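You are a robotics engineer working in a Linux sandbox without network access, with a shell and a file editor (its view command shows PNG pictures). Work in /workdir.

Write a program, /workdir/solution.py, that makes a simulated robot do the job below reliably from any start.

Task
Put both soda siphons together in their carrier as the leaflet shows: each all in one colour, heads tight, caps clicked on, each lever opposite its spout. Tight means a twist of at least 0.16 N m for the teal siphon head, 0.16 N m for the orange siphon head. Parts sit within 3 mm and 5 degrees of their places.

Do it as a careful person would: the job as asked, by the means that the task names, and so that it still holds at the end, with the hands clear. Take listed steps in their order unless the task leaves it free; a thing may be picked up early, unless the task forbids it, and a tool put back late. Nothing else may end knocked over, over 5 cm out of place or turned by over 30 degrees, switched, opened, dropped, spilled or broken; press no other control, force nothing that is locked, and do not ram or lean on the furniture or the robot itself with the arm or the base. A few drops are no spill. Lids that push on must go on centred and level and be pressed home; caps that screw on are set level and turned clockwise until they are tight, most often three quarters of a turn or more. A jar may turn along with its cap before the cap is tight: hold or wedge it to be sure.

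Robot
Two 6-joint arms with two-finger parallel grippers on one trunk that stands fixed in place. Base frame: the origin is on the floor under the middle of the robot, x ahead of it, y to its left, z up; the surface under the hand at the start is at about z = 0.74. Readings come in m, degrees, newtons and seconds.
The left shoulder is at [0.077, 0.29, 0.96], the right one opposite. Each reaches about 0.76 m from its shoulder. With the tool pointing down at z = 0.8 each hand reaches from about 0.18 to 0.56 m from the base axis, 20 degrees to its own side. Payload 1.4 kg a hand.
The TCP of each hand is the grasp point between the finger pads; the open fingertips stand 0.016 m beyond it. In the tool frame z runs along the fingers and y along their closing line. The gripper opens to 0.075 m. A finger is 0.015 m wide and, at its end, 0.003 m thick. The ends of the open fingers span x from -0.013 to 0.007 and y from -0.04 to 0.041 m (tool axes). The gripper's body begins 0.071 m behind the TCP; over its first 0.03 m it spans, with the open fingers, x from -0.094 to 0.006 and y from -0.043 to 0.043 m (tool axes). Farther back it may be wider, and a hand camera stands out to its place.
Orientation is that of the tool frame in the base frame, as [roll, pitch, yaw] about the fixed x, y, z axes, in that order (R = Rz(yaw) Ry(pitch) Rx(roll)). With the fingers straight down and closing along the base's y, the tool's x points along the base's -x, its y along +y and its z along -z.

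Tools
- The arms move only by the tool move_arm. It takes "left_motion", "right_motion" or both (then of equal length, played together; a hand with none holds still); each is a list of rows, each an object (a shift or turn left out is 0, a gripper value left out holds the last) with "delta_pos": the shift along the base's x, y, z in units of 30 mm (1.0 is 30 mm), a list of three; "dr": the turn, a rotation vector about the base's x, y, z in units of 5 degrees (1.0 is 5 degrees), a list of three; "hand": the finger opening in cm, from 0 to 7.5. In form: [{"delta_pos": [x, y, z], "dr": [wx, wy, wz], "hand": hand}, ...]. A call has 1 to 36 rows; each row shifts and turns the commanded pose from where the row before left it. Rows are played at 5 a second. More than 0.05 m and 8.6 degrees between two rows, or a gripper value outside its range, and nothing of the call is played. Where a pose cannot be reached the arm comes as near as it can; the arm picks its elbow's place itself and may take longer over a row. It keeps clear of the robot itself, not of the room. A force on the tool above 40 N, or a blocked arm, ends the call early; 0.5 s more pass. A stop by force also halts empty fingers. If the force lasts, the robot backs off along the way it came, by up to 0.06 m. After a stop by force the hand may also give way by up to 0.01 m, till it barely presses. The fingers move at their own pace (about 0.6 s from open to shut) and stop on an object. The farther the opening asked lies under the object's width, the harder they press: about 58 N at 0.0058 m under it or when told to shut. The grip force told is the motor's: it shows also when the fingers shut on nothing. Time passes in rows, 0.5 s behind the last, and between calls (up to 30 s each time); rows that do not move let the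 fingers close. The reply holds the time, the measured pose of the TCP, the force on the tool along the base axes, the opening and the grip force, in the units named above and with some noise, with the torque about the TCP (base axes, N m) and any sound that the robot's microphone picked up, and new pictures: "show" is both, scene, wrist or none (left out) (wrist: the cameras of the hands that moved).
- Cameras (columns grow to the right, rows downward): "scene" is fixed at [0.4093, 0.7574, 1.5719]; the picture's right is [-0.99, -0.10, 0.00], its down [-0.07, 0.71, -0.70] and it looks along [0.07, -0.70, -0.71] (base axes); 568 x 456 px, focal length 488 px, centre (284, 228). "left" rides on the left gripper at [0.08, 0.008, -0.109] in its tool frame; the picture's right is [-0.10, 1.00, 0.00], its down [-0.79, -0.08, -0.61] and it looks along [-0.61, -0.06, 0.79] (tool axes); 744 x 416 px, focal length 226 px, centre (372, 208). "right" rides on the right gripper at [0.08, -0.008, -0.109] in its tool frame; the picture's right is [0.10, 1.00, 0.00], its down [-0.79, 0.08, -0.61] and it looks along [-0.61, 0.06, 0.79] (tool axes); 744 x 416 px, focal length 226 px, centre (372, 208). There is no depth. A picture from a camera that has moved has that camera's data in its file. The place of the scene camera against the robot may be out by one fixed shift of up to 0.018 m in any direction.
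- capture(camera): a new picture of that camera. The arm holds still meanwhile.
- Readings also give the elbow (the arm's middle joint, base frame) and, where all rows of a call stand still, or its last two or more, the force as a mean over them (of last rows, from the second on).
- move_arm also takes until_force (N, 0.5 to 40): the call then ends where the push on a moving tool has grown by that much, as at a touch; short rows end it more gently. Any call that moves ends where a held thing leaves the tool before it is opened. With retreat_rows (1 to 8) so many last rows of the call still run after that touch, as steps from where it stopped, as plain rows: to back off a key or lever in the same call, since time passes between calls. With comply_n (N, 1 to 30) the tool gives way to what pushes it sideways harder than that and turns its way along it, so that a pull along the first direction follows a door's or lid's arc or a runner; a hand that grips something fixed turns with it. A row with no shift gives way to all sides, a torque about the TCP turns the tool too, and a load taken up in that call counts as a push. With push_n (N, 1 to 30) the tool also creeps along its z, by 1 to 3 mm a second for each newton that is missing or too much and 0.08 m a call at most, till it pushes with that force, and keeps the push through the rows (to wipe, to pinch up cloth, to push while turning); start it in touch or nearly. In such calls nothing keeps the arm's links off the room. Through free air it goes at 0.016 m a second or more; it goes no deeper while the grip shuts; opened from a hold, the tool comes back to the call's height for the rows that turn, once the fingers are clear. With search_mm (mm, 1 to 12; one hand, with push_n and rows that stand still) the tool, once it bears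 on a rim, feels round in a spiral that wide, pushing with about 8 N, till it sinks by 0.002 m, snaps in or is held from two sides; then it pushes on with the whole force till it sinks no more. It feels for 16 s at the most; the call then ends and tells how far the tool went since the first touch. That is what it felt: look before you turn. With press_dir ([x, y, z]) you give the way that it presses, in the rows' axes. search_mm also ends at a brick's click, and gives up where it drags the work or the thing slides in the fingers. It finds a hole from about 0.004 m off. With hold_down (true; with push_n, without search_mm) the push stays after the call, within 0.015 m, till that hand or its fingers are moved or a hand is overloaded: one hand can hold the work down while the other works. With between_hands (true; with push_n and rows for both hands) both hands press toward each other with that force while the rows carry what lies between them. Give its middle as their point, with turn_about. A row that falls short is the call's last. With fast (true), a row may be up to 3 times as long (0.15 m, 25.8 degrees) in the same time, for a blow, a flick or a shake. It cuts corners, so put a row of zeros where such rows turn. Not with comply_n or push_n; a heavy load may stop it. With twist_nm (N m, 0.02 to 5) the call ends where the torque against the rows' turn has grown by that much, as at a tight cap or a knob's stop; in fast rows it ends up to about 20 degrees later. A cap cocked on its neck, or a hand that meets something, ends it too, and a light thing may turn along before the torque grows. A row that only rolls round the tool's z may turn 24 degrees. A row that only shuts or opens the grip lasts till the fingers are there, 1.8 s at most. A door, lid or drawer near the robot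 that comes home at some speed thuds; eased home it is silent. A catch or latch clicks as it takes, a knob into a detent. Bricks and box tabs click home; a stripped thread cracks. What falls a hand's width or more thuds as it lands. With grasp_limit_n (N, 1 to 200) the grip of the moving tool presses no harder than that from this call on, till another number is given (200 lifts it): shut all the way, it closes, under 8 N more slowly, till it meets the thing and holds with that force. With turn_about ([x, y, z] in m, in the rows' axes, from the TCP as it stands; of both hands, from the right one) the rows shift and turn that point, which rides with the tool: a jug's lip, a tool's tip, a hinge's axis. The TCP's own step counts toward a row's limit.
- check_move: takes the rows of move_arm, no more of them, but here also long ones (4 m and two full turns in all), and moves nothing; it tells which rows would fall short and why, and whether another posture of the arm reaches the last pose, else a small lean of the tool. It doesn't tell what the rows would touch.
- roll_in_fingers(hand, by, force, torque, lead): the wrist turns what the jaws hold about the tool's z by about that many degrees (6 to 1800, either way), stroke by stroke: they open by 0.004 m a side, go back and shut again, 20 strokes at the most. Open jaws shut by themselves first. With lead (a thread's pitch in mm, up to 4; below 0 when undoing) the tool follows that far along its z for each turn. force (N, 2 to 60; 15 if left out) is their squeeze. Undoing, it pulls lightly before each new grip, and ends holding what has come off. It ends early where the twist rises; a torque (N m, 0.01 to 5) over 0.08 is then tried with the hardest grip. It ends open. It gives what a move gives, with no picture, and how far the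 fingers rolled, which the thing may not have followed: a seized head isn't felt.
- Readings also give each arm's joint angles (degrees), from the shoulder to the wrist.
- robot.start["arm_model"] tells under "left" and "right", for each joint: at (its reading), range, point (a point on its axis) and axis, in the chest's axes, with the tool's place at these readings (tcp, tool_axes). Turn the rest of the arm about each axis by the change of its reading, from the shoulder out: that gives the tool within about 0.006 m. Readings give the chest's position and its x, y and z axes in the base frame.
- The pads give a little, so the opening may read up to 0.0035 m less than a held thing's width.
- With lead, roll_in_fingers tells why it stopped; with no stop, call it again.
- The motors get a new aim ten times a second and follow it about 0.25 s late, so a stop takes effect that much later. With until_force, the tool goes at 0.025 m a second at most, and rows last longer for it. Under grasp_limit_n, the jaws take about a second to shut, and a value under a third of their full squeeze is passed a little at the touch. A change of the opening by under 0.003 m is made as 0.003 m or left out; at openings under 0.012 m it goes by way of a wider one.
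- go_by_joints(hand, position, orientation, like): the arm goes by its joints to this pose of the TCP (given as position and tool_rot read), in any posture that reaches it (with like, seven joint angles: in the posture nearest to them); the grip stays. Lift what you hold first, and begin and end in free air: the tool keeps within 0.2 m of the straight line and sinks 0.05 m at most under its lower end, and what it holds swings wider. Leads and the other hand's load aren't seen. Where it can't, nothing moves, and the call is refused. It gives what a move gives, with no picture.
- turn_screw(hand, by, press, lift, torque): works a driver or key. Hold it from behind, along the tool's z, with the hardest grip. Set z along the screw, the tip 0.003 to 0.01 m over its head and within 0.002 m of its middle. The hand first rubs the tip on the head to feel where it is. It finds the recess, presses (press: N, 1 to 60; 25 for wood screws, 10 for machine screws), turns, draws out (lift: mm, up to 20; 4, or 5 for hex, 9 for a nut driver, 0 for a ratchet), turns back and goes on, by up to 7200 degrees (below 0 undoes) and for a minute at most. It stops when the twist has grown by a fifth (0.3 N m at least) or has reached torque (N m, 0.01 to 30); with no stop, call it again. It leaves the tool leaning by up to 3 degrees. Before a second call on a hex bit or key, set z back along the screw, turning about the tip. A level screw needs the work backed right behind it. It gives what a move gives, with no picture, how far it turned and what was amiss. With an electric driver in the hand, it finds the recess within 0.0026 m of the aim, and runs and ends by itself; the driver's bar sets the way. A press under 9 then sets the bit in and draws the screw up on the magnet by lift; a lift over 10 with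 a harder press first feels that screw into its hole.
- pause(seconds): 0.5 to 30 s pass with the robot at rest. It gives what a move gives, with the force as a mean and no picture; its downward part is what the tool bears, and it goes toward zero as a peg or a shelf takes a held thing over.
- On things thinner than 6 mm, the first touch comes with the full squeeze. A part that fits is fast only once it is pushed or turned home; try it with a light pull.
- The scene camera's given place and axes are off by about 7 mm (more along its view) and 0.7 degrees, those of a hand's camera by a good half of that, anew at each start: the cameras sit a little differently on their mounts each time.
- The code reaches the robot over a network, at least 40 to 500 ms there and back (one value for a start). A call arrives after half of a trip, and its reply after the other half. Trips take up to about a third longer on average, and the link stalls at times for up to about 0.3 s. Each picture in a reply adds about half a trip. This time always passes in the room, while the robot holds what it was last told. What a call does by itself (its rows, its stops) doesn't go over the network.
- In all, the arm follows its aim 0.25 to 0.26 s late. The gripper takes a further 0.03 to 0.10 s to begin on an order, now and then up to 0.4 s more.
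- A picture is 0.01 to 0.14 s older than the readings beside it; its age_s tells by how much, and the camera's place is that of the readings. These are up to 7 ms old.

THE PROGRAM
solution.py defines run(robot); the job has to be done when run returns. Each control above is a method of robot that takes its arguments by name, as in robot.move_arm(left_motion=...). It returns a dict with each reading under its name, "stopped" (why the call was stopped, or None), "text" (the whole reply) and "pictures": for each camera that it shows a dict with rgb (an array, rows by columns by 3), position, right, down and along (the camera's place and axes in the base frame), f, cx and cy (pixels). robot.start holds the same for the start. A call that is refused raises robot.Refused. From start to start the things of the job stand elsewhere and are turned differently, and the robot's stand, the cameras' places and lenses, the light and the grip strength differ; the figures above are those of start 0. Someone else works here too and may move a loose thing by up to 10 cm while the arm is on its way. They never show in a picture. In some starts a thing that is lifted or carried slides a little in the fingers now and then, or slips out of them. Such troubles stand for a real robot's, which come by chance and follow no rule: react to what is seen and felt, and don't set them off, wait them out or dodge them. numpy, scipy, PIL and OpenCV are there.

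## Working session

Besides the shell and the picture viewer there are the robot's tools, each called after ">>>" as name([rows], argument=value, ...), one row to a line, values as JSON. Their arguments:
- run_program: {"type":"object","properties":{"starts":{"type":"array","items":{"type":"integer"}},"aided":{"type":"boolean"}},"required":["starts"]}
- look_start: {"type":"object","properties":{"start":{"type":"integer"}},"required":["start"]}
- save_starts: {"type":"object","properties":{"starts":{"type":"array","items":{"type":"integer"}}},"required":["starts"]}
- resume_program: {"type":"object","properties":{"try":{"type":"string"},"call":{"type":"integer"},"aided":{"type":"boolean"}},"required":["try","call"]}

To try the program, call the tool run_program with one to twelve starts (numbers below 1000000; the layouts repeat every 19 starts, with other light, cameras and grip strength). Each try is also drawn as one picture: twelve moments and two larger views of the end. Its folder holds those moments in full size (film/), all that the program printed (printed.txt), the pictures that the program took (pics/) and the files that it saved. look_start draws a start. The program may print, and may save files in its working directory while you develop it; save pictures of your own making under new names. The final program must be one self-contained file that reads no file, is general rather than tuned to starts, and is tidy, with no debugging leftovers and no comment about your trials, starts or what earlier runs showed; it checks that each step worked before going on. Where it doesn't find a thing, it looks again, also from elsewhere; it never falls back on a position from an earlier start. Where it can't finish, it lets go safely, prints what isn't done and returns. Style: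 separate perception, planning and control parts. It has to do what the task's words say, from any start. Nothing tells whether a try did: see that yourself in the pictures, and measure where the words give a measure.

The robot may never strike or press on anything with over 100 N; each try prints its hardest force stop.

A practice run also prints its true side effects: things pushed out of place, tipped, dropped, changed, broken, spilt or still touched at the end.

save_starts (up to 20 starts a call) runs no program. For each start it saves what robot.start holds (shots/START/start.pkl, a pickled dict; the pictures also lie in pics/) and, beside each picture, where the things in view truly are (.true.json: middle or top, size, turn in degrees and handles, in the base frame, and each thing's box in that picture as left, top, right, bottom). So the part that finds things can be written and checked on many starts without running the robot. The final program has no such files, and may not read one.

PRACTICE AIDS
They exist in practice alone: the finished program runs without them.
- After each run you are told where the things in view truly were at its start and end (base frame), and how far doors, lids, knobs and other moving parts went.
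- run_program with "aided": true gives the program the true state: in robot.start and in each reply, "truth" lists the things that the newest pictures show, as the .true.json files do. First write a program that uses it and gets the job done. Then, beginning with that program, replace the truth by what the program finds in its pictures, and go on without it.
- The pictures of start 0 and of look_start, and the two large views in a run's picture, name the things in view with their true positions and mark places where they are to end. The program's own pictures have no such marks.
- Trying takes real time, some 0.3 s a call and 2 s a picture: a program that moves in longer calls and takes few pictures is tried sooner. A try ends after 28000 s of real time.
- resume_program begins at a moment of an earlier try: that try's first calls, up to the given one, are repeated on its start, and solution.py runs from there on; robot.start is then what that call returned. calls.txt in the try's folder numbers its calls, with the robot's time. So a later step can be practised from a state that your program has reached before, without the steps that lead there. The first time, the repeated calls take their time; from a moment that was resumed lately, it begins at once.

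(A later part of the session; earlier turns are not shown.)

```bash
cd /workdir && cat src/control.py src/job.py
```

```text
# ======================================================================================
# Control: one arm
# ======================================================================================

class Setback(Exception):
    """Something didn't go as planned; the step may be tried anew."""


def eased(rows):
    return (1 - np.cos(np.linspace(0, math.pi, rows + 1)[1:])) / 2


class Arm:
    """Drives an arm joint by joint. Each joint is a spring with dry friction, so its command has to lead it."""
    STIFFNESS = np.array([80, 80, 80, 10, 10, 10.0])
    FRICTION = np.array([0.4, 1.3, 1.1, 1.0, 0.7, 0.6]) * DEG
    BREAKAWAY, PULSE_GAIN = np.array([0.8, 2.1, 1.2, 1.15, 0.95, 0.75]) * DEG, 2.2
    ROW = six(0.046, 8 * DEG)
    SUBSETS = np.array(list(itertools.product((0, 1), repeat=6)))[1:]

    def __init__(self, robot, world, hand):
        self.robot, self.world, self.hand = robot, world, hand
        self.leads, self.kicks = np.outer((1, -1), self.FRICTION), np.outer((1, -1), self.BREAKAWAY)
        self.command, self.heard, self.burden = hand.reading.copy(), '', 0.0

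    def yielding(self, force):
        """How far the joints' commands must lie off for the tool to exert a force."""
        frames = self.hand.frames(self.hand.reading)
        return joint_twists(frames, frames[6, :3, 3])[:3].T @ force / self.STIFFNESS

    @property
    def slack(self):
        """The commands' offset at which no joint creeps."""
        return self.leads.mean(0) + self.yielding(self.burden * UP)

    def call(self, method, path=None, **arguments):
        try:
            reply = method(**arguments)
        except self.robot.Refused as refusal:
            raise Setback(f'a move of the {self.hand.name} was refused: {refusal}') from refusal
        self.hand.follow(reply, path)
        self.world.other(self.hand).follow(reply)
        self.heard += ' '.join(line for line in reply['text'].split('\n') if 'sound' in line or 'heard' in line)
        if reply['stopped']:
            self.command = self.hand.joints_in(reply)
            raise Setback(reply['stopped'])
        return reply

    def send(self, commands, path=None, gap=None, **options):
        """Plays joint commands as rows, split up where a row would be too long."""
        stations = [self.command]
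        for command in commands:
            step = mismatch(forward(stations[-1]), forward(command)) / self.ROW
            stations += list(np.linspace(stations[-1], command, 2 + int(max(norm(step[:3]), norm(step[3:]))))[1:])
        for first in range(0, len(stations) - 1, 36):
            own = np.array(stations[first:first + 37])
            steps = mismatch(forward(own[:-1]), forward(own[1:])) / six(0.03, 5 * DEG)
            rows = [{'delta_pos': step[:3].tolist(), 'dr': step[3:].tolist()} for step in steps]
            if gap is not None:
                rows[0]['hand'] = float(np.clip(100 * gap, 0, 7.5))
            self.command = own[-1]
            reply = self.call(self.robot.move_arm, own if path is None else path, **{f'{self.hand.side}_motion': rows}, **options)
        return reply

    def run(self, path, gap=None, free=True, **options):
        """Follows joint readings row by row. In free air, what is left of the way corrects the leads."""
        if not np.isfinite(path).all():
            raise Setback(f"the {self.hand.name} can't reach there")
        start, centre = self.hand.reading, self.slack
        moving = np.ptp(np.vstack([start, path]), axis=0) > 0.3 * DEG
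        commands, way, turned_at = [], np.zeros(6), start
        for k, q in enumerate(path):
            ahead = path[min(k + 2, len(path) - 1)] - (path[k - 1] if k else start)
            new_way = np.where(moving & (abs(ahead) > 0.1 * DEG), np.sign(ahead), way)
            kick, turned_at = 1 + 0.3 * (new_way != way), np.where(new_way != way, q, turned_at)
            way = new_way
            commands.append(np.where(moving, q, start) + centre + way * kick * (self.leads[0] - self.leads[1]) / 2)
        self.send([*commands, commands[-1], commands[-1], np.where(moving, path[-1], start) + centre], path, gap, **options)
        if free:
            miss = (path[-1] - self.hand.reading).clip(-DEG, DEG) * (abs(path[-1] - turned_at) > 2 * DEG)
            self.leads += 0.4 * miss * (way == np.array([[1], [-1]]))

    def follow_route(self, route, gap=None):
        path = [self.hand.reading]
        for q in route:
            path += list(path[-1] + np.outer(eased(3 + int(span(path[-1], q) / 0.028)), q - path[-1]))
        self.run(np.array(path[1:]), gap)

    def glide(self, tool, step=0.012, **options):
        """Moves the tool along a straight line, by about `step` in each row."""
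        way = mismatch(self.hand.T, tool)
        rows = 2 + int(max(norm(way[:3]), 0.15 * norm(way[3:])) / step)
        self.run(self.hand.readings_for(between(self.hand.T, tool, eased(rows))), **options)

    def pulse(self, turns):
        """Turns joints by about so much with one short kick, and learns how hard they need to be kicked."""
        start, ways = self.hand.reading, np.sign(turns) == np.array([[1], [-1]])
        kick = (self.kicks * ways).sum(0) + self.PULSE_GAIN * turns
        self.send([start + self.slack + kick, start + self.slack + turns], [start + turns])
        miss = turns - (self.hand.reading - start)
        self.kicks += ways * np.clip(0.8 * miss, -0.25 * DEG, 0.25 * DEG)
        self.kicks = np.outer((1, -1), self.BREAKAWAY) * np.clip(abs(self.kicks) / self.BREAKAWAY, 0.4, 1.8)

    def error(self, tool, point, tolerance, axes=np.eye(3)):
        """What is left of the way to `tool` at a point that rides with it, and the joints' effects, in tolerances."""
        T = self.hand.T
        weights = block_diag(axes.T, axes.T) / tolerance[:, None]
        miss = mismatch(pose(point), tool @ inverse(T) @ pose(point))
        return weights @ miss, weights @ joint_twists(self.hand.frames(self.hand.reading), point)

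    def trim(self, tool, tolerance, point=None, axes=np.eye(3), pulses=12):
        """Nudges the tool to within a tolerance of a pose, each time with those joints that promise most."""
        held = np.zeros(3) if point is None else carry(inverse(self.hand.T), point)
        for _ in range(pulses):
            miss, J = self.error(tool, carry(self.hand.T, held), tolerance, axes)
            if abs(miss).max() < 1:
                return True
            effects, options = (J * J).sum(0), []
            for used in self.SUBSETS:
                turns = np.linalg.solve((J * used).T @ (J * used) + np.diag(0.1 * effects), (J * used).T @ miss)
                left = miss - J @ turns
                options.append((left @ left + effects @ (0.1 * turns ** 2 + used * (0.07 * DEG) ** 2), turns))
            turns = min(options, key=lambda option: option[0])[1]
            if span(turns, 0) > 0.014:
                self.glide(tool)
            else:
                self.pulse(turns)
        return abs(self.error(tool, carry(self.hand.T, held), tolerance, axes)[0]).max() < 1

    def press(self, force, direction=-UP):
        """Pushes with about that force for a moment, and lets up again."""
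        rest, push = self.hand.reading + self.slack, self.yielding(force * direction)
        rows = 2 + int(force / 4)
        self.send([rest + push * t for t in (*np.linspace(0, 1, rows + 1)[1:], 1, *np.linspace(1, 0, rows // 2 + 2)[1:])], [self.hand.reading])

    def fingers(self, gap, force=None):
        """Opens the fingers to a gap, or shuts them with a force."""
        rows, limit = [{'hand': float(np.clip(100 * gap, 0, 7.5))}], {} if force is None else {'grasp_limit_n': force}
        self.call(self.robot.move_arm, **{f'{self.hand.side}_motion': rows}, **limit)
# ======================================================================================
# Control: looking about and moving things
# ======================================================================================

# Tool poses of the left hand that overlook the table from a safe height: x, y, bearing, tilt, roll.
LOOKOUTS = [(0.37, 0.12, -30, 10, -15), (0.48, 0.14, 0, 30, 20), (0.48, 0.42, -5, 30, -20), (0.35, 0.42, 30, 8, 25)]
# For each kind of part: the grip's force and its weight in N, and how high it is lifted.
HANDLING = {'bottle': (40, 1.0, 0.06), 'seal': (8, 0, 0.04), 'tube': (20, 0, 0.075), 'head': (40, 0.4, 0.045),
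            'pin': (25, 0.2, 0.04), 'cap': (25, 0.1, 0.04)}
IN_GRIP = six((MM, 0.15 * MM, MM), (0.5 * DEG, 2 * DEG, 0.5 * DEG))


class Worker:
    """Both arms and all cameras, working on the estimate of the world."""

    def __init__(self, robot):
        self.robot, self.world = robot, World(robot.start)
        self.arms = {hand: Arm(robot, self.world, hand) for hand in self.world.hands.values()}
        self.random = np.random.default_rng(0)

    # ---- Looking

    def look(self, name, picture=None, with_fingers=False):
        world = self.world
        view = world.view_of(name, picture or self.robot.capture(camera=name)['pictures'][name])
        if with_fingers:
            world.fit(view, world.hands[name].fingers)
        sightings = world.track(view)
        world.remember(view)
        return sightings

    def find(self, things, views, near=None):
        """Seeks in the latest views those of the things that aren't known."""
        world = self.world
        finder, new = Finder(world, world.views[-views:]), []
        for thing in (thing for thing in things if not thing.found):
            T, agreement = finder.best_pose(thing, near)
            if agreement > (0.15 if thing.kind == 'pin' else 0.25):
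                spread = six((6 * MM, 6 * MM, 0), (0, 0, 8 * DEG)) + (thing.kind == 'head') * six(0.2 * MM, 2 * DEG)
                thing.reset(finder.with_spin(thing, T), spread, Thing.SLIDES, camera=finder.views[-1].camera)
                new.append(thing)
        if world.stand in new:
            for tube, sign in zip(world.tubes, (1, -1)):
                if not tube.found and not tube.upset:
                    tube.reset(world.stand.T @ shift(sign * STAND_HOLE, 0, STAND_FLOOR), six((0.3 * MM, 0.3 * MM, 0), (DEG, DEG, 0)),
                               Thing.FIXED, world.stand)
                    new.append(tube)
        for view in finder.views if new else []:
            world.fit(view, new)

    def tour(self, hand, wanted, scatter=0.0):
        """Looks over the hand's half of the table, seeking the wanted things in each picture."""
        sign = 1 if hand.side == 'left' else -1
        for k, lookout in enumerate(LOOKOUTS[::sign]):
            x, y, bearing, tilt, roll = self.random.normal(lookout, scatter * np.array([0.03, 0.06, 15, 6, 15]))
            tool = tool_pose((x, sign * y, 0.99 + 0.03 * scatter), sign * bearing * DEG, tilt * DEG, sign * roll * DEG)
            empty = self.world.load_of(hand) is None
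            if self.travel(hand, hand.readings_for(tool), (0.075, 0.03)[k % 2] if empty else None, needed=False):
                self.look(hand.side, with_fingers=empty and not scatter)
                self.find(wanted, 3)
        self.park(hand)

    def survey(self):
        """Finds the big things first and learns the arms' errors from them, then finds the small ones."""
        world, pictures = self.world, self.robot.start['pictures']
        big = [world.carrier, *world.bottles, world.stand]
        self.look('scene', pictures['scene'])
        self.find(big, 1)
        for side in world.hands:
            self.look(side, pictures[side], with_fingers=True)
        self.find(big, 3)
        for hand in world.hands.values():
            self.tour(hand, big)
        self.look('scene')
        world.leaflet.reset(Finder(world, world.views).leaflet_pose(), np.zeros(6), Thing.SLIDES)
        self.find([thing for thing in world.things if thing.kind != 'tube'], World.MEMORY)

    def search(self, thing):
        """Seeks a thing that isn't known or isn't where it was: first around its last place, then all over the table."""
        world, last = self.world, thing.middle if thing.found or thing.upset else None
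        thing.found = False
        for name in world.cameras:
            self.look(name)
        self.find([thing], 3)
        for hand in () if last is None else sorted(self.arms, key=lambda hand: norm(last - hand.foot.T[:3, 3])):
            if not thing.found and self.watch(hand, np.array([[*last[:2], TABLE + 0.05]]), nearest=0.28, jitter=0.7):
                self.look(hand.side)
                self.find([thing], 3)
        for hand in [*self.arms] * 2:
            if not thing.found:
                self.tour(hand, [thing], scatter=1.0)
                self.find([thing], 6)
        if not thing.found:
            raise Setback(f'the {thing.name} is nowhere to be seen')

    # ---- Moving through free air

    def travel(self, hand, goal, gap=None, needed=True, then=()):
        """Takes a hand to a posture; the other one makes way for that, and for the postures that come then."""
        world, other = self.world, self.world.other(hand)
        widest = max(hand.gap, gap or 0)
        if np.isfinite(strain(goal)) and (needed or clearance(hand, goal[None], widest, obstacles_for(world, hand))[0] > 0.015):
            for making_way in (False, True):
                if making_way:
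                    self.park(other)
                postures = np.vstack([goal, *then])
                if making_way or min(clearance(hand, postures, widest, other.bodies()) - clearance(hand, postures, widest, [])) > -0.01:
                    route = find_route(world, hand, goal, widest)
                    if route is not None:
                        self.arms[hand].follow_route(route, gap)
                        return True
        if needed:
            raise Setback(f'the {hand.name} finds no free way')
        return False

    def park(self, hand):
        goal = PARKED + np.eye(6)[0] * PARKED_YAW[hand.side]
        route = find_route(self.world, hand, goal, hand.gap) if span(hand.reading, goal) > 0.03 else None
        if route is not None:
            self.arms[hand].follow_route(route)

    def watch(self, hand, points, **wishes):
        """Takes a hand's camera to where it sees the points."""
        goal = find_viewpoint(self.world, hand, points, **wishes)
        route = None if goal is None else find_route(self.world, hand, goal, hand.gap)
        if route is not None and span(hand.reading, goal) > 0.02:
            self.arms[hand].follow_route(route)
        return route is not None

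    def hover(self, leg, gap=None):
        hand = leg.hand
        self.travel(hand, hand.readings_for(shift(z=leg.rise) @ leg.tool), gap, then=[hand.readings_for(leg.tool)])

    def rise(self, hand, height, **options):
        self.arms[hand].glide(shift(z=height) @ hand.T, **options)

    # ---- Taking and letting go

    def check_sight(self, hand, *things):
        """Looks with a hand's camera, and makes sure that the things are still where they are believed."""
        load = self.world.load_of(hand)
        if load is not None:
            load.loosen(0.3 * IN_GRIP, pose(hand.T[:3, 3], hand.T[:3, :3]))
        self.look(hand.side)
        for thing in things:
            if thing.missed:
                raise Setback(f"the {thing.name} isn't where it was")

    def take(self, part, leg):
        hand, arm = leg.hand, self.arms[leg.hand]
        grasp = inverse(part.T) @ leg.tool
        self.hover(leg, leg.width + OPENING)
        part.loosen(part.play)
        self.check_sight(hand, part)
        if norm(mismatch(leg.tool, part.T @ grasp)[:3]) > 0.012:
            raise Setback(f'the {part.name} has shifted')
        arm.trim(shift(z=leg.rise) @ part.T @ grasp, six((3 * MM, 3 * MM, 10 * MM), 4 * DEG))
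        arm.glide(shift(z=4 * MM) @ part.T @ grasp)
        self.check_sight(hand, part)
        arm.trim(part.T @ grasp, six(MM, 2 * DEG))
        self.grip(hand, part, leg.width)
        self.rise(hand, leg.rise)
        self.check_sight(hand, part)

    def grip(self, hand, part, width):
        """Shuts the fingers, which centre the part and square it up."""
        force, weight, _ = HANDLING[part.kind]
        self.arms[hand].fingers(0, force)
        if not -5 * MM < hand.gap - width < 2 * MM:
            part.loosen(4 * part.play)
            self.arms[hand].fingers(width + OPENING)
            raise Setback(f'the fingers missed the {part.name}')
        held = inverse(hand.T) @ part.T
        nearest = held[:3, 3] - (held[:3, 3] @ held[:3, 2]) * held[:3, 2]
        squaring = np.cross(held[:3, 2], held[:3, 2] * (1, 0, 1))
        held = shift(y=-nearest[1]) @ about(nearest, displacement(six(0, squaring))) @ held
        part.reset(hand.T @ held, np.zeros(6), Thing.LOOSE, hand)
        part.loosen(IN_GRIP, hand.T)
        part.loosen(six(0, (0, 0, 4 * DEG)), part.T)
        self.arms[hand].burden = weight

    def release(self, hand, part, support, play, opening=OPENING):
        self.arms[hand].burden = 0.0
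        part.attach(support, play)
        self.arms[hand].fingers(hand.gap + opening)

    def set_down(self, part, leg):
        hand, arm = leg.hand, self.arms[leg.hand]
        self.hover(leg)
        self.check_sight(hand, part)
        arm.glide(shift(z=7 * MM) @ leg.place @ inverse(part.T) @ hand.T)
        self.check_sight(hand, part)
        arm.trim(shift(z=MM) @ leg.place @ inverse(part.T) @ hand.T, six((5 * MM, 5 * MM, 1.2 * MM), (1.5 * DEG, 1.5 * DEG, 4 * DEG)), part.middle)
        landing = pose((part.middle - carry(leg.place, part.shape.middle)) * (1, 1, 0)) @ leg.place
        self.release(hand, part, None, Thing.SLIDES)
        part.reset(landing, 2 * Thing.SLIDES + (part.kind == 'head') * six(0.2 * MM, DEG), Thing.SLIDES)
        self.rise(hand, leg.rise)
        self.check_sight(hand, part)

    def bring(self, part, goals, rise):
        """Gets hold of a part so that it can go to one of the goals, and hovers with it over that one."""
        for _ in range(9):
            leg = next_leg(self.world, part, goals(), (HANDLING[part.kind][2], rise))
            if leg is None:
                break
            if part.parent not in self.arms:
                self.take(part, leg)
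            elif leg.at_goal:
                self.hover(leg)
                return leg
            else:
                self.set_down(part, leg)
        raise Setback(f'there is no way to bring the {part.name} to its place')


# ======================================================================================
# The job
# ======================================================================================

class Joint:
    """How a part sits on its base: where, how deep in, and how nearly it must be aimed."""

    def __init__(self, part, base, place, depth, aim):
        self.part, self.base, self.place, self.depth, self.aim = part, base, place, depth * MM, aim * MM

    def goals(self):
        return self.base.T @ self.place @ turn('z', SPINS[:1 if self.part.kind == 'cap' else None])

    def seat(self):
        """The part's pose once it is home; all but caps may keep the turn that they have."""
        T = self.base.T @ self.place
        spin = 0 if self.part.kind == 'cap' else heading((inverse(T) @ self.part.T)[:2, 0])
        return T @ turn('z', spin)

    def offset(self):
        """Where the part is, seen from its seat."""
        return mismatch(np.eye(4), inverse(self.seat()) @ self.part.T)


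class Assembler(Worker):
    """Puts the parts together."""

    def joints(self):
        world = self.world
        seals, tubes, pins = (sorted(pair, key=lambda part: -part.T[1, 3]) for pair in (world.seals, world.tubes, world.pins))
        return ([Joint(bottle, world.carrier, shift(0, y, POCKET_FLOOR), 39, 0.8) for bottle, y in zip(world.bottles, (POCKET_Y, -POCKET_Y))]
                + [Joint(*pair, shift(z=0.148), 7, 0.3) for pair in zip(seals, world.bottles)]
                + [Joint(*pair, shift(z=0.033), 130, 0.35) for pair in zip(tubes, world.bottles)]
                + [Joint(*pair, shift(z=0.138), 33, 0.35) for pair in zip(world.heads, world.bottles)]
                + [Joint(*pair, shift(z=0.0335), 22.5, 0.3) for pair in zip(pins, world.heads)]
                + [Joint(*pair, shift(z=0.05), 15.5, 0.3) for pair in zip(world.caps, world.heads)])

    def look_at_joint(self, hand, joint, watched):
        self.check_sight(hand, joint.part, joint.base)
        if watched:
            self.look(self.world.other(hand).side)

    def call_observer(self, hand, joint):
        """Brings the other hand's camera to see the joint from the side."""
        seat, eye = joint.seat(), hand.camera.T[:3, 3]
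        points = carry(seat, np.outer([0.004, 0.008, 0.012], UP) + joint.depth * UP)
        seated = hand.readings_for(seat @ inverse(joint.part.T) @ hand.T)
        return self.watch(self.world.other(hand), points, across=unit((points[0] - eye) * (1, 1, 0)),
                          also_clear=hand.bodies(seated) if np.isfinite(seated).all() else (), through=[joint.part])

    def enter(self, hand, joint, watched):
        """Aims the part at its hole along the arc that the shoulder alone will give, then lowers it along that arc."""
        arm, part = self.arms[hand], joint.part
        for looks in itertools.count():
            entry = joint.seat() @ shift(z=joint.depth)
            frames = hand.frames(hand.reading)
            arc = joint_twists(frames, entry[:3, 3])[:3, 1]
            start = pose(-unit(arc) * 3.5 * MM) @ entry @ inverse(part.T) @ hand.T
            tolerance, axes = six((joint.aim, joint.aim, 1.5 * MM), (1.2 * DEG, 1.2 * DEG, 2 * DEG)), along(np.zeros(3), arc)[:3, :3]
            if looks > 4 or looks and abs(arm.error(start, part.T[:3, 3], tolerance, axes)[0]).max() < 1.3:
                break
            arm.trim(start, tolerance, part.T[:3, 3], axes, pulses=16)
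            self.look_at_joint(hand, joint, watched)
        goal = max(joint.depth - 0.006, 0.002)
        for _ in range(8):
            left = joint.offset()[2] - goal
            if left < 0.7 * MM:
                return True
            before = joint.offset()[2]
            arm.pulse(np.eye(6)[1] * min(left, 0.003) / norm(arc))
        return False

    def insert(self, joint):
        part = joint.part
        hand = self.bring(part, joint.goals, joint.depth + 0.025).hand
        arm = self.arms[hand]
        joint.base.loosen(joint.base.play)
        self.check_sight(hand, part, joint.base)
        watched = self.call_observer(hand, joint)
        arm.glide(joint.seat() @ shift(z=joint.depth + 0.008) @ inverse(part.T) @ hand.T)
        self.look_at_joint(hand, joint, watched)
        entered = self.enter(hand, joint, watched)
        self.look_at_joint(hand, joint, watched)
        if not entered:
            raise Setback(f"the {part.name} doesn't go in")
        arm.glide(joint.seat() @ inverse(part.T) @ hand.T, step=0.005, free=False)
        self.look_at_joint(hand, joint, watched)
        self.release(hand, part, joint.base, Thing.LOOSE)
        part.loosen(Thing.LOOSE)
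        self.rise(hand, 0.045)
        self.look_at_joint(hand, joint, watched)


def run(robot):
    assembler = Assembler(robot)
    assembler.survey()
    for joint in assembler.joints():
        assembler.insert(joint)
```

```bash
cd /workdir && cat src/debug.py dev.py v.py build.py sub.py
```

```text
# ---- development only
import pickle, time, traceback, sys, os, json
np.set_printoptions(precision=2, suppress=True, linewidth=200)
DEV = json.load(open('/workdir/dev.json'))
class Log:
    f = open('log.txt', 'w', buffering=1); data = open('log.pkl', 'wb'); calls = 0; clock = 0; depth = 0; worker = None; looks = 0
def note(*a): print(f'{Log.calls:4d} {Log.clock:6.1f} ' + '  ' * Log.depth + ' '.join(str(x) for x in a), file=Log.f)
def record(*a): pickle.dump((Log.calls, *a), Log.data); Log.data.flush()
def mmdeg(v): return np.array2string(np.asarray(v) / six(MM, DEG), precision=1, floatmode='fixed')
def snapshot(k):
    w = k.world; frames = [w.cameras['scene'], *w.things, *w.hands.values()]
    return dict(x=w.belief.x.copy(), P=w.belief.P.copy(), balances=w.balances,
                things=[dict(local=t.local, parent=None if t.parent is None else frames.index(t.parent), found=t.found, missed=t.missed, upset=t.upset, play=t.play) for t in w.things],
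                cams={n: c.local for n, c in w.cameras.items()},
                hands={s: dict(reading=h.reading, causes=h.causes, gap=h.gap, last_way=h.last_way) for s, h in w.hands.items()},
                arms={h.side: {n: np.copy(v) if isinstance(v, np.ndarray) else v for n, v in a.__dict__.items() if n not in ('robot', 'world', 'hand')} for h, a in k.arms.items()})
def restore(k, s):
    w = k.world; frames = [w.cameras['scene'], *w.things, *w.hands.values()]
    w.belief.x, w.belief.P, w.balances = s['x'].copy(), s['P'].copy(), s['balances']
    for t, d in zip(w.things, s['things']):
        t.__dict__.update(d); t.parent = None if d['parent'] is None else frames[d['parent']]
    for n, c in w.cameras.items(): c.local = s['cams'][n]
    for n, h in w.hands.items():
        h.__dict__.update(s['hands'][n]); k.arms[h].__dict__.update(s['arms'][n])
def records(run):
    f = open(f'/workdir/runs/{run}/log.pkl', 'rb')
    while True:
        try: yield pickle.load(f)
        except Exception: return
class Spy:
    def __init__(s, robot): s.robot, s.start, s.Refused, s.truth = robot, robot.start, robot.Refused, None
    def __getattr__(s, name):
        def call(**k):
            out = getattr(s.robot, name)(**k)
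            Log.calls += 1; Log.clock = out.get('clock', Log.clock); s.truth = out.get('truth', s.truth)
            extra = [l for l in out['text'].split('\n') if l and not l.startswith(('left_', 'right_', 'chest', 'clock', 'left joints', 'right joints', 'stops so far'))]
            if extra and name != 'capture': note('  TEXT', extra)
            record('call', name, k, {n: v for n, v in out.items() if n != 'pictures'})
            return out
        return call
def traced(cls, name, say=lambda *a, **k: '', after=None):
    f = getattr(cls, name)
    def g(*a, **k):
        s = say(*a, **k)
        if s is not None: note(name, s)
        Log.depth += s is not None
        try: r = f(*a, **k)
        except Setback as e:
            if not hasattr(e, 'told'): e.told = 1; note('SETBACK', e)
            raise
        finally: Log.depth -= s is not None
        if after: after(r, *a, **k)
        return r
    setattr(cls, name, g)
def legsay(k, part, leg): return f'{part.name} {leg.hand.side} lean {math.degrees(math.acos(-leg.grasp[2, 2])):.0f} at {leg.place[:3, 3]} q {np.round(leg.hand.readings_for(leg.tool) / DEG)}'
_view_of = World.view_of
def view_of(w, name, picture):
    v = _view_of(w, name, picture); v.picture = picture; return v
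World.view_of = view_of
_track = World.track
def track(w, view):
    before = snapshot(Log.worker); c0 = view.camera.T; T0 = {t: inverse(c0) @ t.T for t in w.known()}
    r = _track(w, view)
    record('look', view.name, before, w.belief.x.copy(), {**view.picture, 'rgb': cv2.imencode('.png', view.picture['rgb'])[1]})
    c1 = view.camera.T
    jump = lambda t: norm(carry(T0[t], t.shape.middle) - carry(inverse(c1), t.middle)) / MM
    note('look', view.name, 'cam', '%.1fmm %.2fdeg' % (norm(c1[:3, 3] - c0[:3, 3]) / MM, norm(rotation_vector(c1 @ inverse(c0))) / DEG),
         ' '.join(f'{t.colour[0]}{t.kind}:{s.length:.0f}/{s.edged:.1f}' + (f'^{jump(t):.1f}' if jump(t) > 1 else '') for t, s in r.items() if s.length > 25),
         *[f'MISSED:{t.name}' for t in w.known() if t.missed])
    return r
World.track = track
_run, _pulse = Arm.run, Arm.pulse
def run_(a, path, *x, **k):
    q0 = a.hand.reading; leads = a.leads.copy(); _run(a, path, *x, **k)
    record('run', a.hand.side, q0, path, a.hand.reading, leads, a.burden)
    note('run', a.hand.side, len(path), 'rows miss', np.round((a.hand.reading - path[-1]) / DEG, 1), mmdeg(mismatch(forward(path[-1]), forward(a.hand.reading))))
def pulse_(a, turns):
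    q0 = a.hand.reading; kicks = a.kicks.copy(); _pulse(a, turns)
    record('pulse', a.hand.side, q0, turns, a.hand.reading, kicks, a.leads.copy(), a.burden)
    if DEV.get('pulses'): note('pulse', turns / DEG, '->', (a.hand.reading - q0) / DEG)
Arm.run, Arm.pulse = run_, pulse_
_trim = Arm.trim
def trim_(a, tool, tolerance, point=None, axes=np.eye(3), **k):
    n = Log.calls; held = np.zeros(3) if point is None else carry(inverse(a.hand.T), point)
    e = lambda: mmdeg(a.error(tool, carry(a.hand.T, held), tolerance, axes)[0] * tolerance)
    e0 = e(); r = _trim(a, tool, tolerance, point, axes, **k); note('trim', Log.calls - n, 'calls', e0, '->', e(), r); return r
Arm.trim = trim_
traced(Arm, 'fingers', lambda *a, **k: None, lambda r, a, *x, **k: note('fingers', x, f'{a.hand.gap / MM:.1f}'))
traced(Worker, 'take', legsay); traced(Worker, 'set_down', legsay)
traced(Worker, 'search', lambda k, t: t.name); traced(Worker, 'park', lambda k, h: h.side); traced(Worker, 'survey')
traced(Worker, 'watch', lambda k, h, *a, **kw: h.side, lambda r, k, h, p, **kw: note('watching', r, 'from', (h.camera.T[:3, 3] - p.mean(0)) / MM))
traced(Finder, 'best_pose', lambda *a: None, lambda r, f, t, *a: note('find', t.name, f'{r[1]:.2f}', None if r[0] is None else r[0][:3, 3]))
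traced(Assembler, 'look_at_joint', lambda *a: None, lambda r, k, h, j, *a: note('OFFSET', mmdeg(j.offset()), '+-', mmdeg(j.part.doubt(j.base, j.part.T[:3, 3]))))
traced(Assembler, 'enter', lambda *a: '', lambda r, k, h, j, *a: note('entered', r, mmdeg(j.offset())))
def step_say(k, j, *a):
    record('step', j.part.name, k.world.things.index(j.part), snapshot(k)); print(Log.calls, j.part.name, end='; ')
    if j.part.kind == DEV.get('stop'): raise SystemExit
    return 'STEP ' + j.part.name
traced(Assembler, 'insert', step_say)
_init = Worker.__init__
def init_(k, robot):
    Log.worker = k; _init(k, robot)
Worker.__init__ = init_
_main = run
def run(robot):
    t0 = time.time(); robot = Spy(robot); record('start', robot.start)
    try:
        if DEV.get('script'): exec(open('/workdir/' + DEV['script']).read(), globals(), ) or script(robot)
        else: _main(robot)
    except SystemExit: pass
    except Exception:
        s = traceback.format_exc(); note(s); print(s[-200:])
    print(f'\n{Log.calls} calls, {Log.clock:.0f} s, real {time.time() - t0:.0f} s, cpu {time.process_time():.0f} s, {__import__("resource").getrusage(0).ru_maxrss // 1024} MB')
import pickle,sys,json,os,time,glob
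for _n in 'geometry shapes parts view world find plan control job'.split():
    exec(compile(open(f'/workdir/src/{_n}.py').read(),f'/workdir/src/{_n}.py','exec'))
_s=open('/workdir/src/debug.py').read()
exec(_s[_s.index('def mmdeg'):_s.index('class Spy')])
from PIL import Image,ImageDraw
np.set_printoptions(precision=2,suppress=True,linewidth=170)
def draw(view,items,sc=2,crop=None,rot=True,block=(),label=None,count=400):
    im=Image.fromarray(np.clip(view.rgb,0,255).astype(np.uint8))
    l,t,r,b=[int(v) for v in (crop if crop is not None else (0,0,*view.size))]
    im=im.crop((l,t,r,b)).resize((int((r-l)*sc),int((b-t)*sc)),Image.BICUBIC);d=ImageDraw.Draw(im)
    os_=[Outline(view,s,T,count=count) for s,T in items]
    if os_: drop_hidden(view,os_,[(s,T,0) for s,T in list(items)+list(block)])
    for o in os_:
        for u,rim in zip(o.pixels,o.rim):
            x,y=(u+0.5-[l,t])*sc
            d.rectangle((x-.5,y-.5,x+.5,y+.5),fill=(0,255,0) if rim else (0,120,255))
    im=im.rotate(180) if rot else im
    if label is not None: ImageDraw.Draw(im).text((3,3),str(label),fill=(255,255,0))
    return im
def grid(ims,cols,fn='/workdir/v/a.png'):
    w=max(i.width for i in ims);h=max(i.height for i in ims)
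    M=Image.new('RGB',(w*cols,h*((len(ims)+cols-1)//cols)))
    for k,i in enumerate(ims): M.paste(i,(k%cols*w,k//cols*h))
    M.save(fn)
def around(view,X,r):
    u,z=view.project(np.array(X));k=r*view.f/z
    return (u[0]-k,u[1]-k,u[0]+k,u[1]+k),k
def loadpic(png):
    j=json.load(open(png[:-4]+'.json'));j['rgb']=np.array(Image.open(png).convert('RGB'));return j
def truth_poses(tr):
    out=[]
    for t in tr:
        n=t['name'].split();kind=n[-1];col=n[0] if n[0] in('teal','orange') else None
        c=np.array(t['centre']);yaw=t['yaw']*DEG
        if kind=='leaflet': T=pose([c[0],c[1],TABLE])@turn('z',yaw+math.pi/2)@shift(x=-0.0965)
        elif kind=='carrier': T=pose([c[0],c[1],TABLE])@turn('z',yaw+math.pi/2)
        elif kind=='cap': T=pose([c[0],c[1],TABLE])@turn('z',yaw-math.pi/2)@shift(x=0.015)
        elif kind=='head': T=pose(c)@turn('z',yaw-math.pi/2)@turn('y',math.pi/2)@turn('z',70*DEG)@shift(-0.0155,0,-0.028)
        else: T=pose([c[0],c[1],t['foot_top_z'][0]])@turn('z',yaw)
        out.append((kind,col,T))
    return out
def seed(w,tr,sig=1.0):
    for kind,col,T in truth_poses(tr):
        t=next(t for t in w.things if t.kind==kind and not t.found and col in(None,t.colour))
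        t.reset(T,Thing.SLIDES*sig*(6 if kind in('head','cap') else 1),Thing.SLIDES)
def show(w,v,sc=1,crop=None,label=None,marks=True):
    v.T=v.camera.T
    return draw(v,[(t.shape,t.T) for t in w.known()] if marks else [],sc,crop,v.name!='scene',[(s,T) for s,T,m in w.robot_bodies(v)],label)
def zoom(w,v,X,r,size=400,label=None,marks=True):
    v.T=v.camera.T;c,k=around(v,X,r);c=[int(x) for x in c];c[2]=c[0]+int(2*k);c[3]=c[1]+int(2*k)
    return show(w,v,size/int(2*k),c,label,marks)
class Stub:
    Refused=ValueError
    def __init__(s,start): s.start=start
class Run:
    """looks: call -> (name, snapshot before, x after, file)"""
    def __init__(s,run):
        run=sorted(glob.glob(f'/workdir/runs/{run}*'))[0].split('/')[-1]
        s.name=run;s.R=list(records(run));s.k=Worker(Stub(s.R[0][2]));s.w=s.k.world
        s.looks=[r for r in s.R if r[1]=='look']
        s.calls={r[0]:r for r in s.R if r[1]=='call'}
    def at(s,call,after=True,name=None):
        r=[r for r in s.looks if r[0]<=call and name in(None,r[2])][-1]
        restore(s.k,r[3])
        if after: s.w.belief.x=r[4].copy()
        p=dict(r[5]);p['rgb']=cv2.imdecode(p['rgb'],1)
        v=s.w.view_of(r[2],p);v.call=r[0];return v
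    def thing(s,name,i=0): return [t for t in s.w.things if name in t.name][i]
"""v.py run scale cols call[b] ...   whole pictures;  v.py run z:thing[:i]:radius_mm[:dz] cols call..  zoom"""
exec(open('/workdir/dev.py').read())
r=Run(sys.argv[1]);ims=[]
for c in sys.argv[4:]:
    v=r.at(int(c.rstrip('bn')),'b' not in c);m='n' not in c
    if sys.argv[2][0]=='z':
        _,name,i,rad,dz,size=(sys.argv[2].split(':')+['0','400'][len(sys.argv[2].split(':'))-4:])
        t=r.thing(name.replace('_',' '),int(i));ims.append(zoom(r.w,v,carry(t.T,t.shape.middle*[0,0,1]+[0,0,float(dz)*MM]),float(rad)*MM,int(size),f'{v.call} {v.name}',m))
    else: ims.append(show(r.w,v,float(sys.argv[2]),None,f'{v.call} {v.name}',m))
grid(ims,int(sys.argv[3]))
import sys,json
N='geometry shapes parts view world find plan control job'.split()
final=sys.argv[1:]==['final']
if not final:
    N.append('debug');json.dump({a.split('=')[0]:a.split('=')[1] for a in sys.argv[1:]},open('/workdir/dev.json','w'))
open('/workdir/solution.py','w').write('\n\n'.join(open(f'/workdir/src/{n}.py').read() for n in N))
import os
os.chdir('/workdir')
def sub(fn,a,b,cnt=1):
    fn=fn if '/' in fn else f'src/{fn}.py'
    s=open(fn).read()
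    assert a in s,(fn,a)
    open(fn,'w').write(s.replace(a,b,cnt))
def span_sub(fn,a,b,new):
    """replace from the start of a up to (not including) b"""
    fn=fn if '/' in fn else f'src/{fn}.py'
    s=open(fn).read();i=s.index(a);j=len(s) if b is None else s.index(b,i+1)
    open(fn,'w').write(s[:i]+new+s[j:])
```

```bash
cd /workdir && grep -v ' pulse ' runs/009_start6/log.txt | cut -c1-250 | tail -75 | head -60; ls runs/009_start6 runs/009_start6/film; cat runs/009_start6/calls.txt | sed -n '40,60p' | cut -c1-200
```

```text
  14   33.8   run right 18 rows miss [ 0.   0.3 -0.5  0.3 -0.2  0. ] [ 0.8 -0.1  0.0 -0.2  0.1 -0.1]
  15   33.8   look right cam 3.5mm 0.28deg wcarrier:223/0.6^3.5 tbottle:361/0.7^5.2 MISSED:orange bottle
  16   36.6   run right 7 rows miss [-0.  -0.3  1.1 -0.2  0.1  0.2] [-3.2 -1.7 -3.4 -0.2  0.6  0.1]
  17   36.6   look right cam 0.5mm 0.19deg tbottle:218/0.8 obottle:432/0.5^23.4 bstand:222/0.9 wtube:224/0.8 wtube:132/0.8 MISSED:wood carrier
  17   36.6   park right
  18   43.5     run right 26 rows miss [ 0.4 -0.6  0.  -0.  -0.2 -0.2] [-0.5  2.0  2.7 -0.3 -0.5  0.1]
  19   43.5   look scene cam 3.0mm 0.15deg tbottle:111/0.9 obottle:123/0.6^1.0 MISSED:wood carrier
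  19   43.5   find teal head 0.72 [ 0.27 -0.57  0.76]
  19   43.5   find orange head 0.69 [ 0.46 -0.54  0.76]
  19   43.5   find teal cap 0.66 [ 0.52 -0.31  0.74]
  19   43.5   find orange cap 0.45 [ 0.63 -0.38  0.74]
  19   43.5   find red seal 0.66 [0.33 0.07 0.74]
  19   43.5   find red seal -1.00 None
  19   43.5   find brass pin 0.59 [ 0.49 -0.11  0.74]
  19   43.5   find brass pin 0.62 [ 0.5  -0.13  0.74]
  19   43.5 insert STEP teal bottle
  19   43.5   take teal bottle left lean 52 at [0.5  0.14 0.74] q [-22.  18. 125. -19.   3.   2.]
  20   55.5     run left 25 rows miss [-0.1  0.2 -0.5  0.3  0.3  0.5] [ 1.2 -1.2  1.4 -0.3  0.0  0.4]
  21   55.5     look left cam 4.1mm 0.16deg tbottle:369/0.5^3.8 tcap:41/0.9^4.1 ocap:81/1.0^4.1 MISSED:wood carrier MISSED:brass pin
  21   55.5     trim 0 calls [-2.9 -0.2  4.1  0.2 -0.5 -0.5] -> [-2.9 -0.2  4.1  0.2 -0.5 -0.5] True
  22   58.3     run left 6 rows miss [ 0.2  0.2 -0.2  0.1  0.1 -0.1] [ 1.2  1.8 -0.4  0.2  0.0  0.2]
  23   58.3     look left cam 1.2mm 0.14deg tbottle:434/0.7^1.5 ocap:45/1.0^2.3 MISSED:wood carrier MISSED:brass pin MISSED:brass pin
  26   61.7     trim 3 calls [-1.2 -1.5 -3.4 -0.1 -0.2 -0.1] -> [ 0.1  0.4 -0.3  0.7 -1.0  0.7] True
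  27   63.6     fingers (0, 40) 30.2
  28   66.0     run left 6 rows miss [ 0.   0.8  0.6 -0.   0.1 -0. ] [ -2.6   1.4 -10.0   0.5   1.2   0.1]
  29   66.0     look left cam 1.6mm 0.33deg tbottle:354/0.6^1.8 tcap:39/0.7^4.3 ocap:72/1.0^5.0 MISSED:wood carrier MISSED:brass pin MISSED:brass pin
  30   72.7   run left 25 rows miss [-0.2 -0.4  0.7  0.4  0.  -0. ] [-3.6  2.5 -2.6  0.6  0.4 -0.1]
  31   72.7   look left cam 1.7mm 0.24deg wcarrier:254/0.7^2.3 tbottle:336/0.8 bstand:42/0.8^2.2 wtube:72/0.9^2.2 thead:115/0.9^2.6 ocap:69/1.0^2.8 MISSED:brass pin MISSED:brass pin
  31   72.7   watch right
  32   78.1     run right 15 rows miss [-0.2 -0.1 -0.4  0.2  0.2  0.2] [ 0.8 -0.3  2.5  0.1 -0.3  0.1]
  32   78.1   watching True from [-187.99 -137.97  197.26]
  33   79.9   run left 3 rows miss [ 0.   0.1 -0.1  0.5 -0.2  0.1] [-1.0  0.8 -1.7  0.3  0.5 -0.1]
  34   79.9   look left cam 1.3mm 0.05deg wcarrier:322/0.6^1.6 tbottle:347/0.7 wtube:88/0.9^1.6 thead:125/0.9^1.6 ocap:70/1.0^1.7 MISSED:brown stand MISSED:brass pin MISSED:brass pin
  35   79.9   look right cam 3.0mm 0.34deg tbottle:318/0.5^3.9 bstand:352/1.0^4.3 wtube:182/0.7^4.0 wtube:193/0.8^4.2 ohead:200/0.9^5.2 tcap:56/0.8^4.9 ocap:42/0.9^5.4 rseal:146/0.6^3.7 MISSED:wood carrier MISSED:brass pin MISSED:brass pin
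  35   79.9   OFFSET [-2.6  0.8 44.9 -0.0  0.7  0.0] +- [0.4 0.6 0.2 0.2 0.1 0.2]
  35   79.9   enter 
  43   88.8     trim 8 calls [-2.2 -3.8  1.3  0.5 -0.5 -0.1] -> [ 0.3  0.7  0.1  0.2 -0.1  0.5] True
  44   88.8     look left cam 0.8mm 0.12deg wcarrier:326/0.6^1.0 tbottle:308/0.7 bstand:106/0.9^1.1 wtube:26/0.9^1.1 wtube:99/1.0^1.2 thead:119/0.9^1.4 ocap:70/1.0^1.6 MISSED:brass pin MISSED:brass pin
  45   88.8     look right cam 0.2mm 0.02deg tbottle:327/0.6 bstand:352/0.7 wtube:182/0.6 wtube:193/0.8 ohead:200/0.9 tcap:56/0.8 ocap:42/0.9 rseal:146/0.6 MISSED:wood carrier MISSED:brass pin MISSED:brass pin
  45   88.8     OFFSET [ 1.8  0.3 41.8  0.2  0.1 -0.0] +- [0.4 0.5 0.2 0.2 0.1 0.2]
  49   93.5   entered True [-2.1  1.1 32.1  0.4  1.2 -0.0]
  50   93.5   look left cam 0.4mm 0.05deg wcarrier:408/0.5 tbottle:319/0.7 bstand:92/0.7 wtube:35/1.0 wtube:117/1.0 thead:120/0.8 ocap:69/1.0 MISSED:brass pin MISSED:brass pin
  51   93.5   look right cam 0.1mm 0.01deg bstand:352/0.7 wtube:182/0.7 wtube:196/0.7 ohead:200/0.8 tcap:57/0.8 ocap:40/0.9 rseal:147/0.6 MISSED:wood carrier MISSED:teal bottle MISSED:brass pin MISSED:brass pin
  51   93.5   OFFSET [-2.3  1.0 31.8  0.4  1.2 -0.0] +- [0.4 0.7 0.2 0.3 0.2 0.2]
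  52   96.9   run left 8 rows miss [ 0.1 -1.1 -0.6 -2.3  0.2 -0.1] [ 6.6 -8.1 22.5 -3.3 -2.3  0.2]
  53   96.9   look left cam 0.4mm 0.23deg wcarrier:360/0.6^1.2 tbottle:367/0.7^9.2 bstand:105/0.8^1.5 wtube:46/1.0^1.3 wtube:98/1.0^1.5 thead:103/0.8^1.9 ocap:72/1.0^2.2 MISSED:brass pin MISSED:brass pin
  54   96.9   look right cam 0.2mm 0.01deg bstand:352/0.7 wtube:182/0.6 wtube:196/0.8 ohead:200/0.8 tcap:57/0.8 ocap:40/0.9 rseal:147/0.6 MISSED:wood carrier MISSED:teal bottle MISSED:brass pin MISSED:brass pin
  54   96.9   OFFSET [ 0.1 -0.7 23.2  0.2  4.5 -0.0] +- [0.5 0.7 0.3 0.5 0.3 0.2]
  55   99.0   fingers (0.046200000000000005,) 46.1
  56  101.1   run left 5 rows miss [-0.1  0.7 -0.8 -0.1  0.1 -0.1] [ 1.7 -2.9 -1.0 -0.1 -0.2  0.0]
  57  101.1   look left cam 0.3mm 0.06deg wcarrier:128/1.0 bstand:117/1.0^10.6 wtube:160/0.8^11.0 wtube:180/0.7^11.3 thead:118/0.8 ohead:62/0.8 tcap:36/1.0 ocap:76/1.0 MISSED:teal bottle MISSED:brass pin MISSED:brass pin
  57  101.1   SETBACK the teal bottle isn't where it was
  57  101.1 Traceback (most recent call last):
  File "solution.py", line 1931, in run
    else: _main(robot)
          ~~~~~^^^^^^^
  File "solution.py", line 1820, in run
    assembler.insert(joint)
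    ~~~~~~~~~~~~~~~~^^^^^^^
  File "solution.py", line 1869, in g
runs/009_start6:
calls.txt
film
film.png
log.pkl
log.txt
pics
printed.txt
solution.py

runs/009_start6/film:
00_0s.png
01_6s.png
02_22s.png
03_29s.png
04_44s.png
05_44s.png
06_61s.png
07_66s.png
08_78s.png
09_84s.png
10_97s.png
11_101s.png
40 85.9 s move_arm
41 86.9 s move_arm
42 87.9 s move_arm
43 88.8 s move_arm
44 88.9 s capture
45 89.2 s capture
46 90.5 s move_arm
47 91.5 s move_arm
48 92.5 s move_arm
49 93.5 s move_arm
50 93.6 s capture
51 93.8 s capture
52 96.9 s move_arm
53 97.0 s capture
54 97.4 s capture
55 99.0 s move_arm
56 101.1 s move_arm
57 101.2 s capture
```

```bash
cd /workdir && python3 v.py 009_start0 z:teal_bottle:0:110:0:400 4 39 40 43 44 61 62 77 78 81 82 100 117
```

```text
(no output)
```

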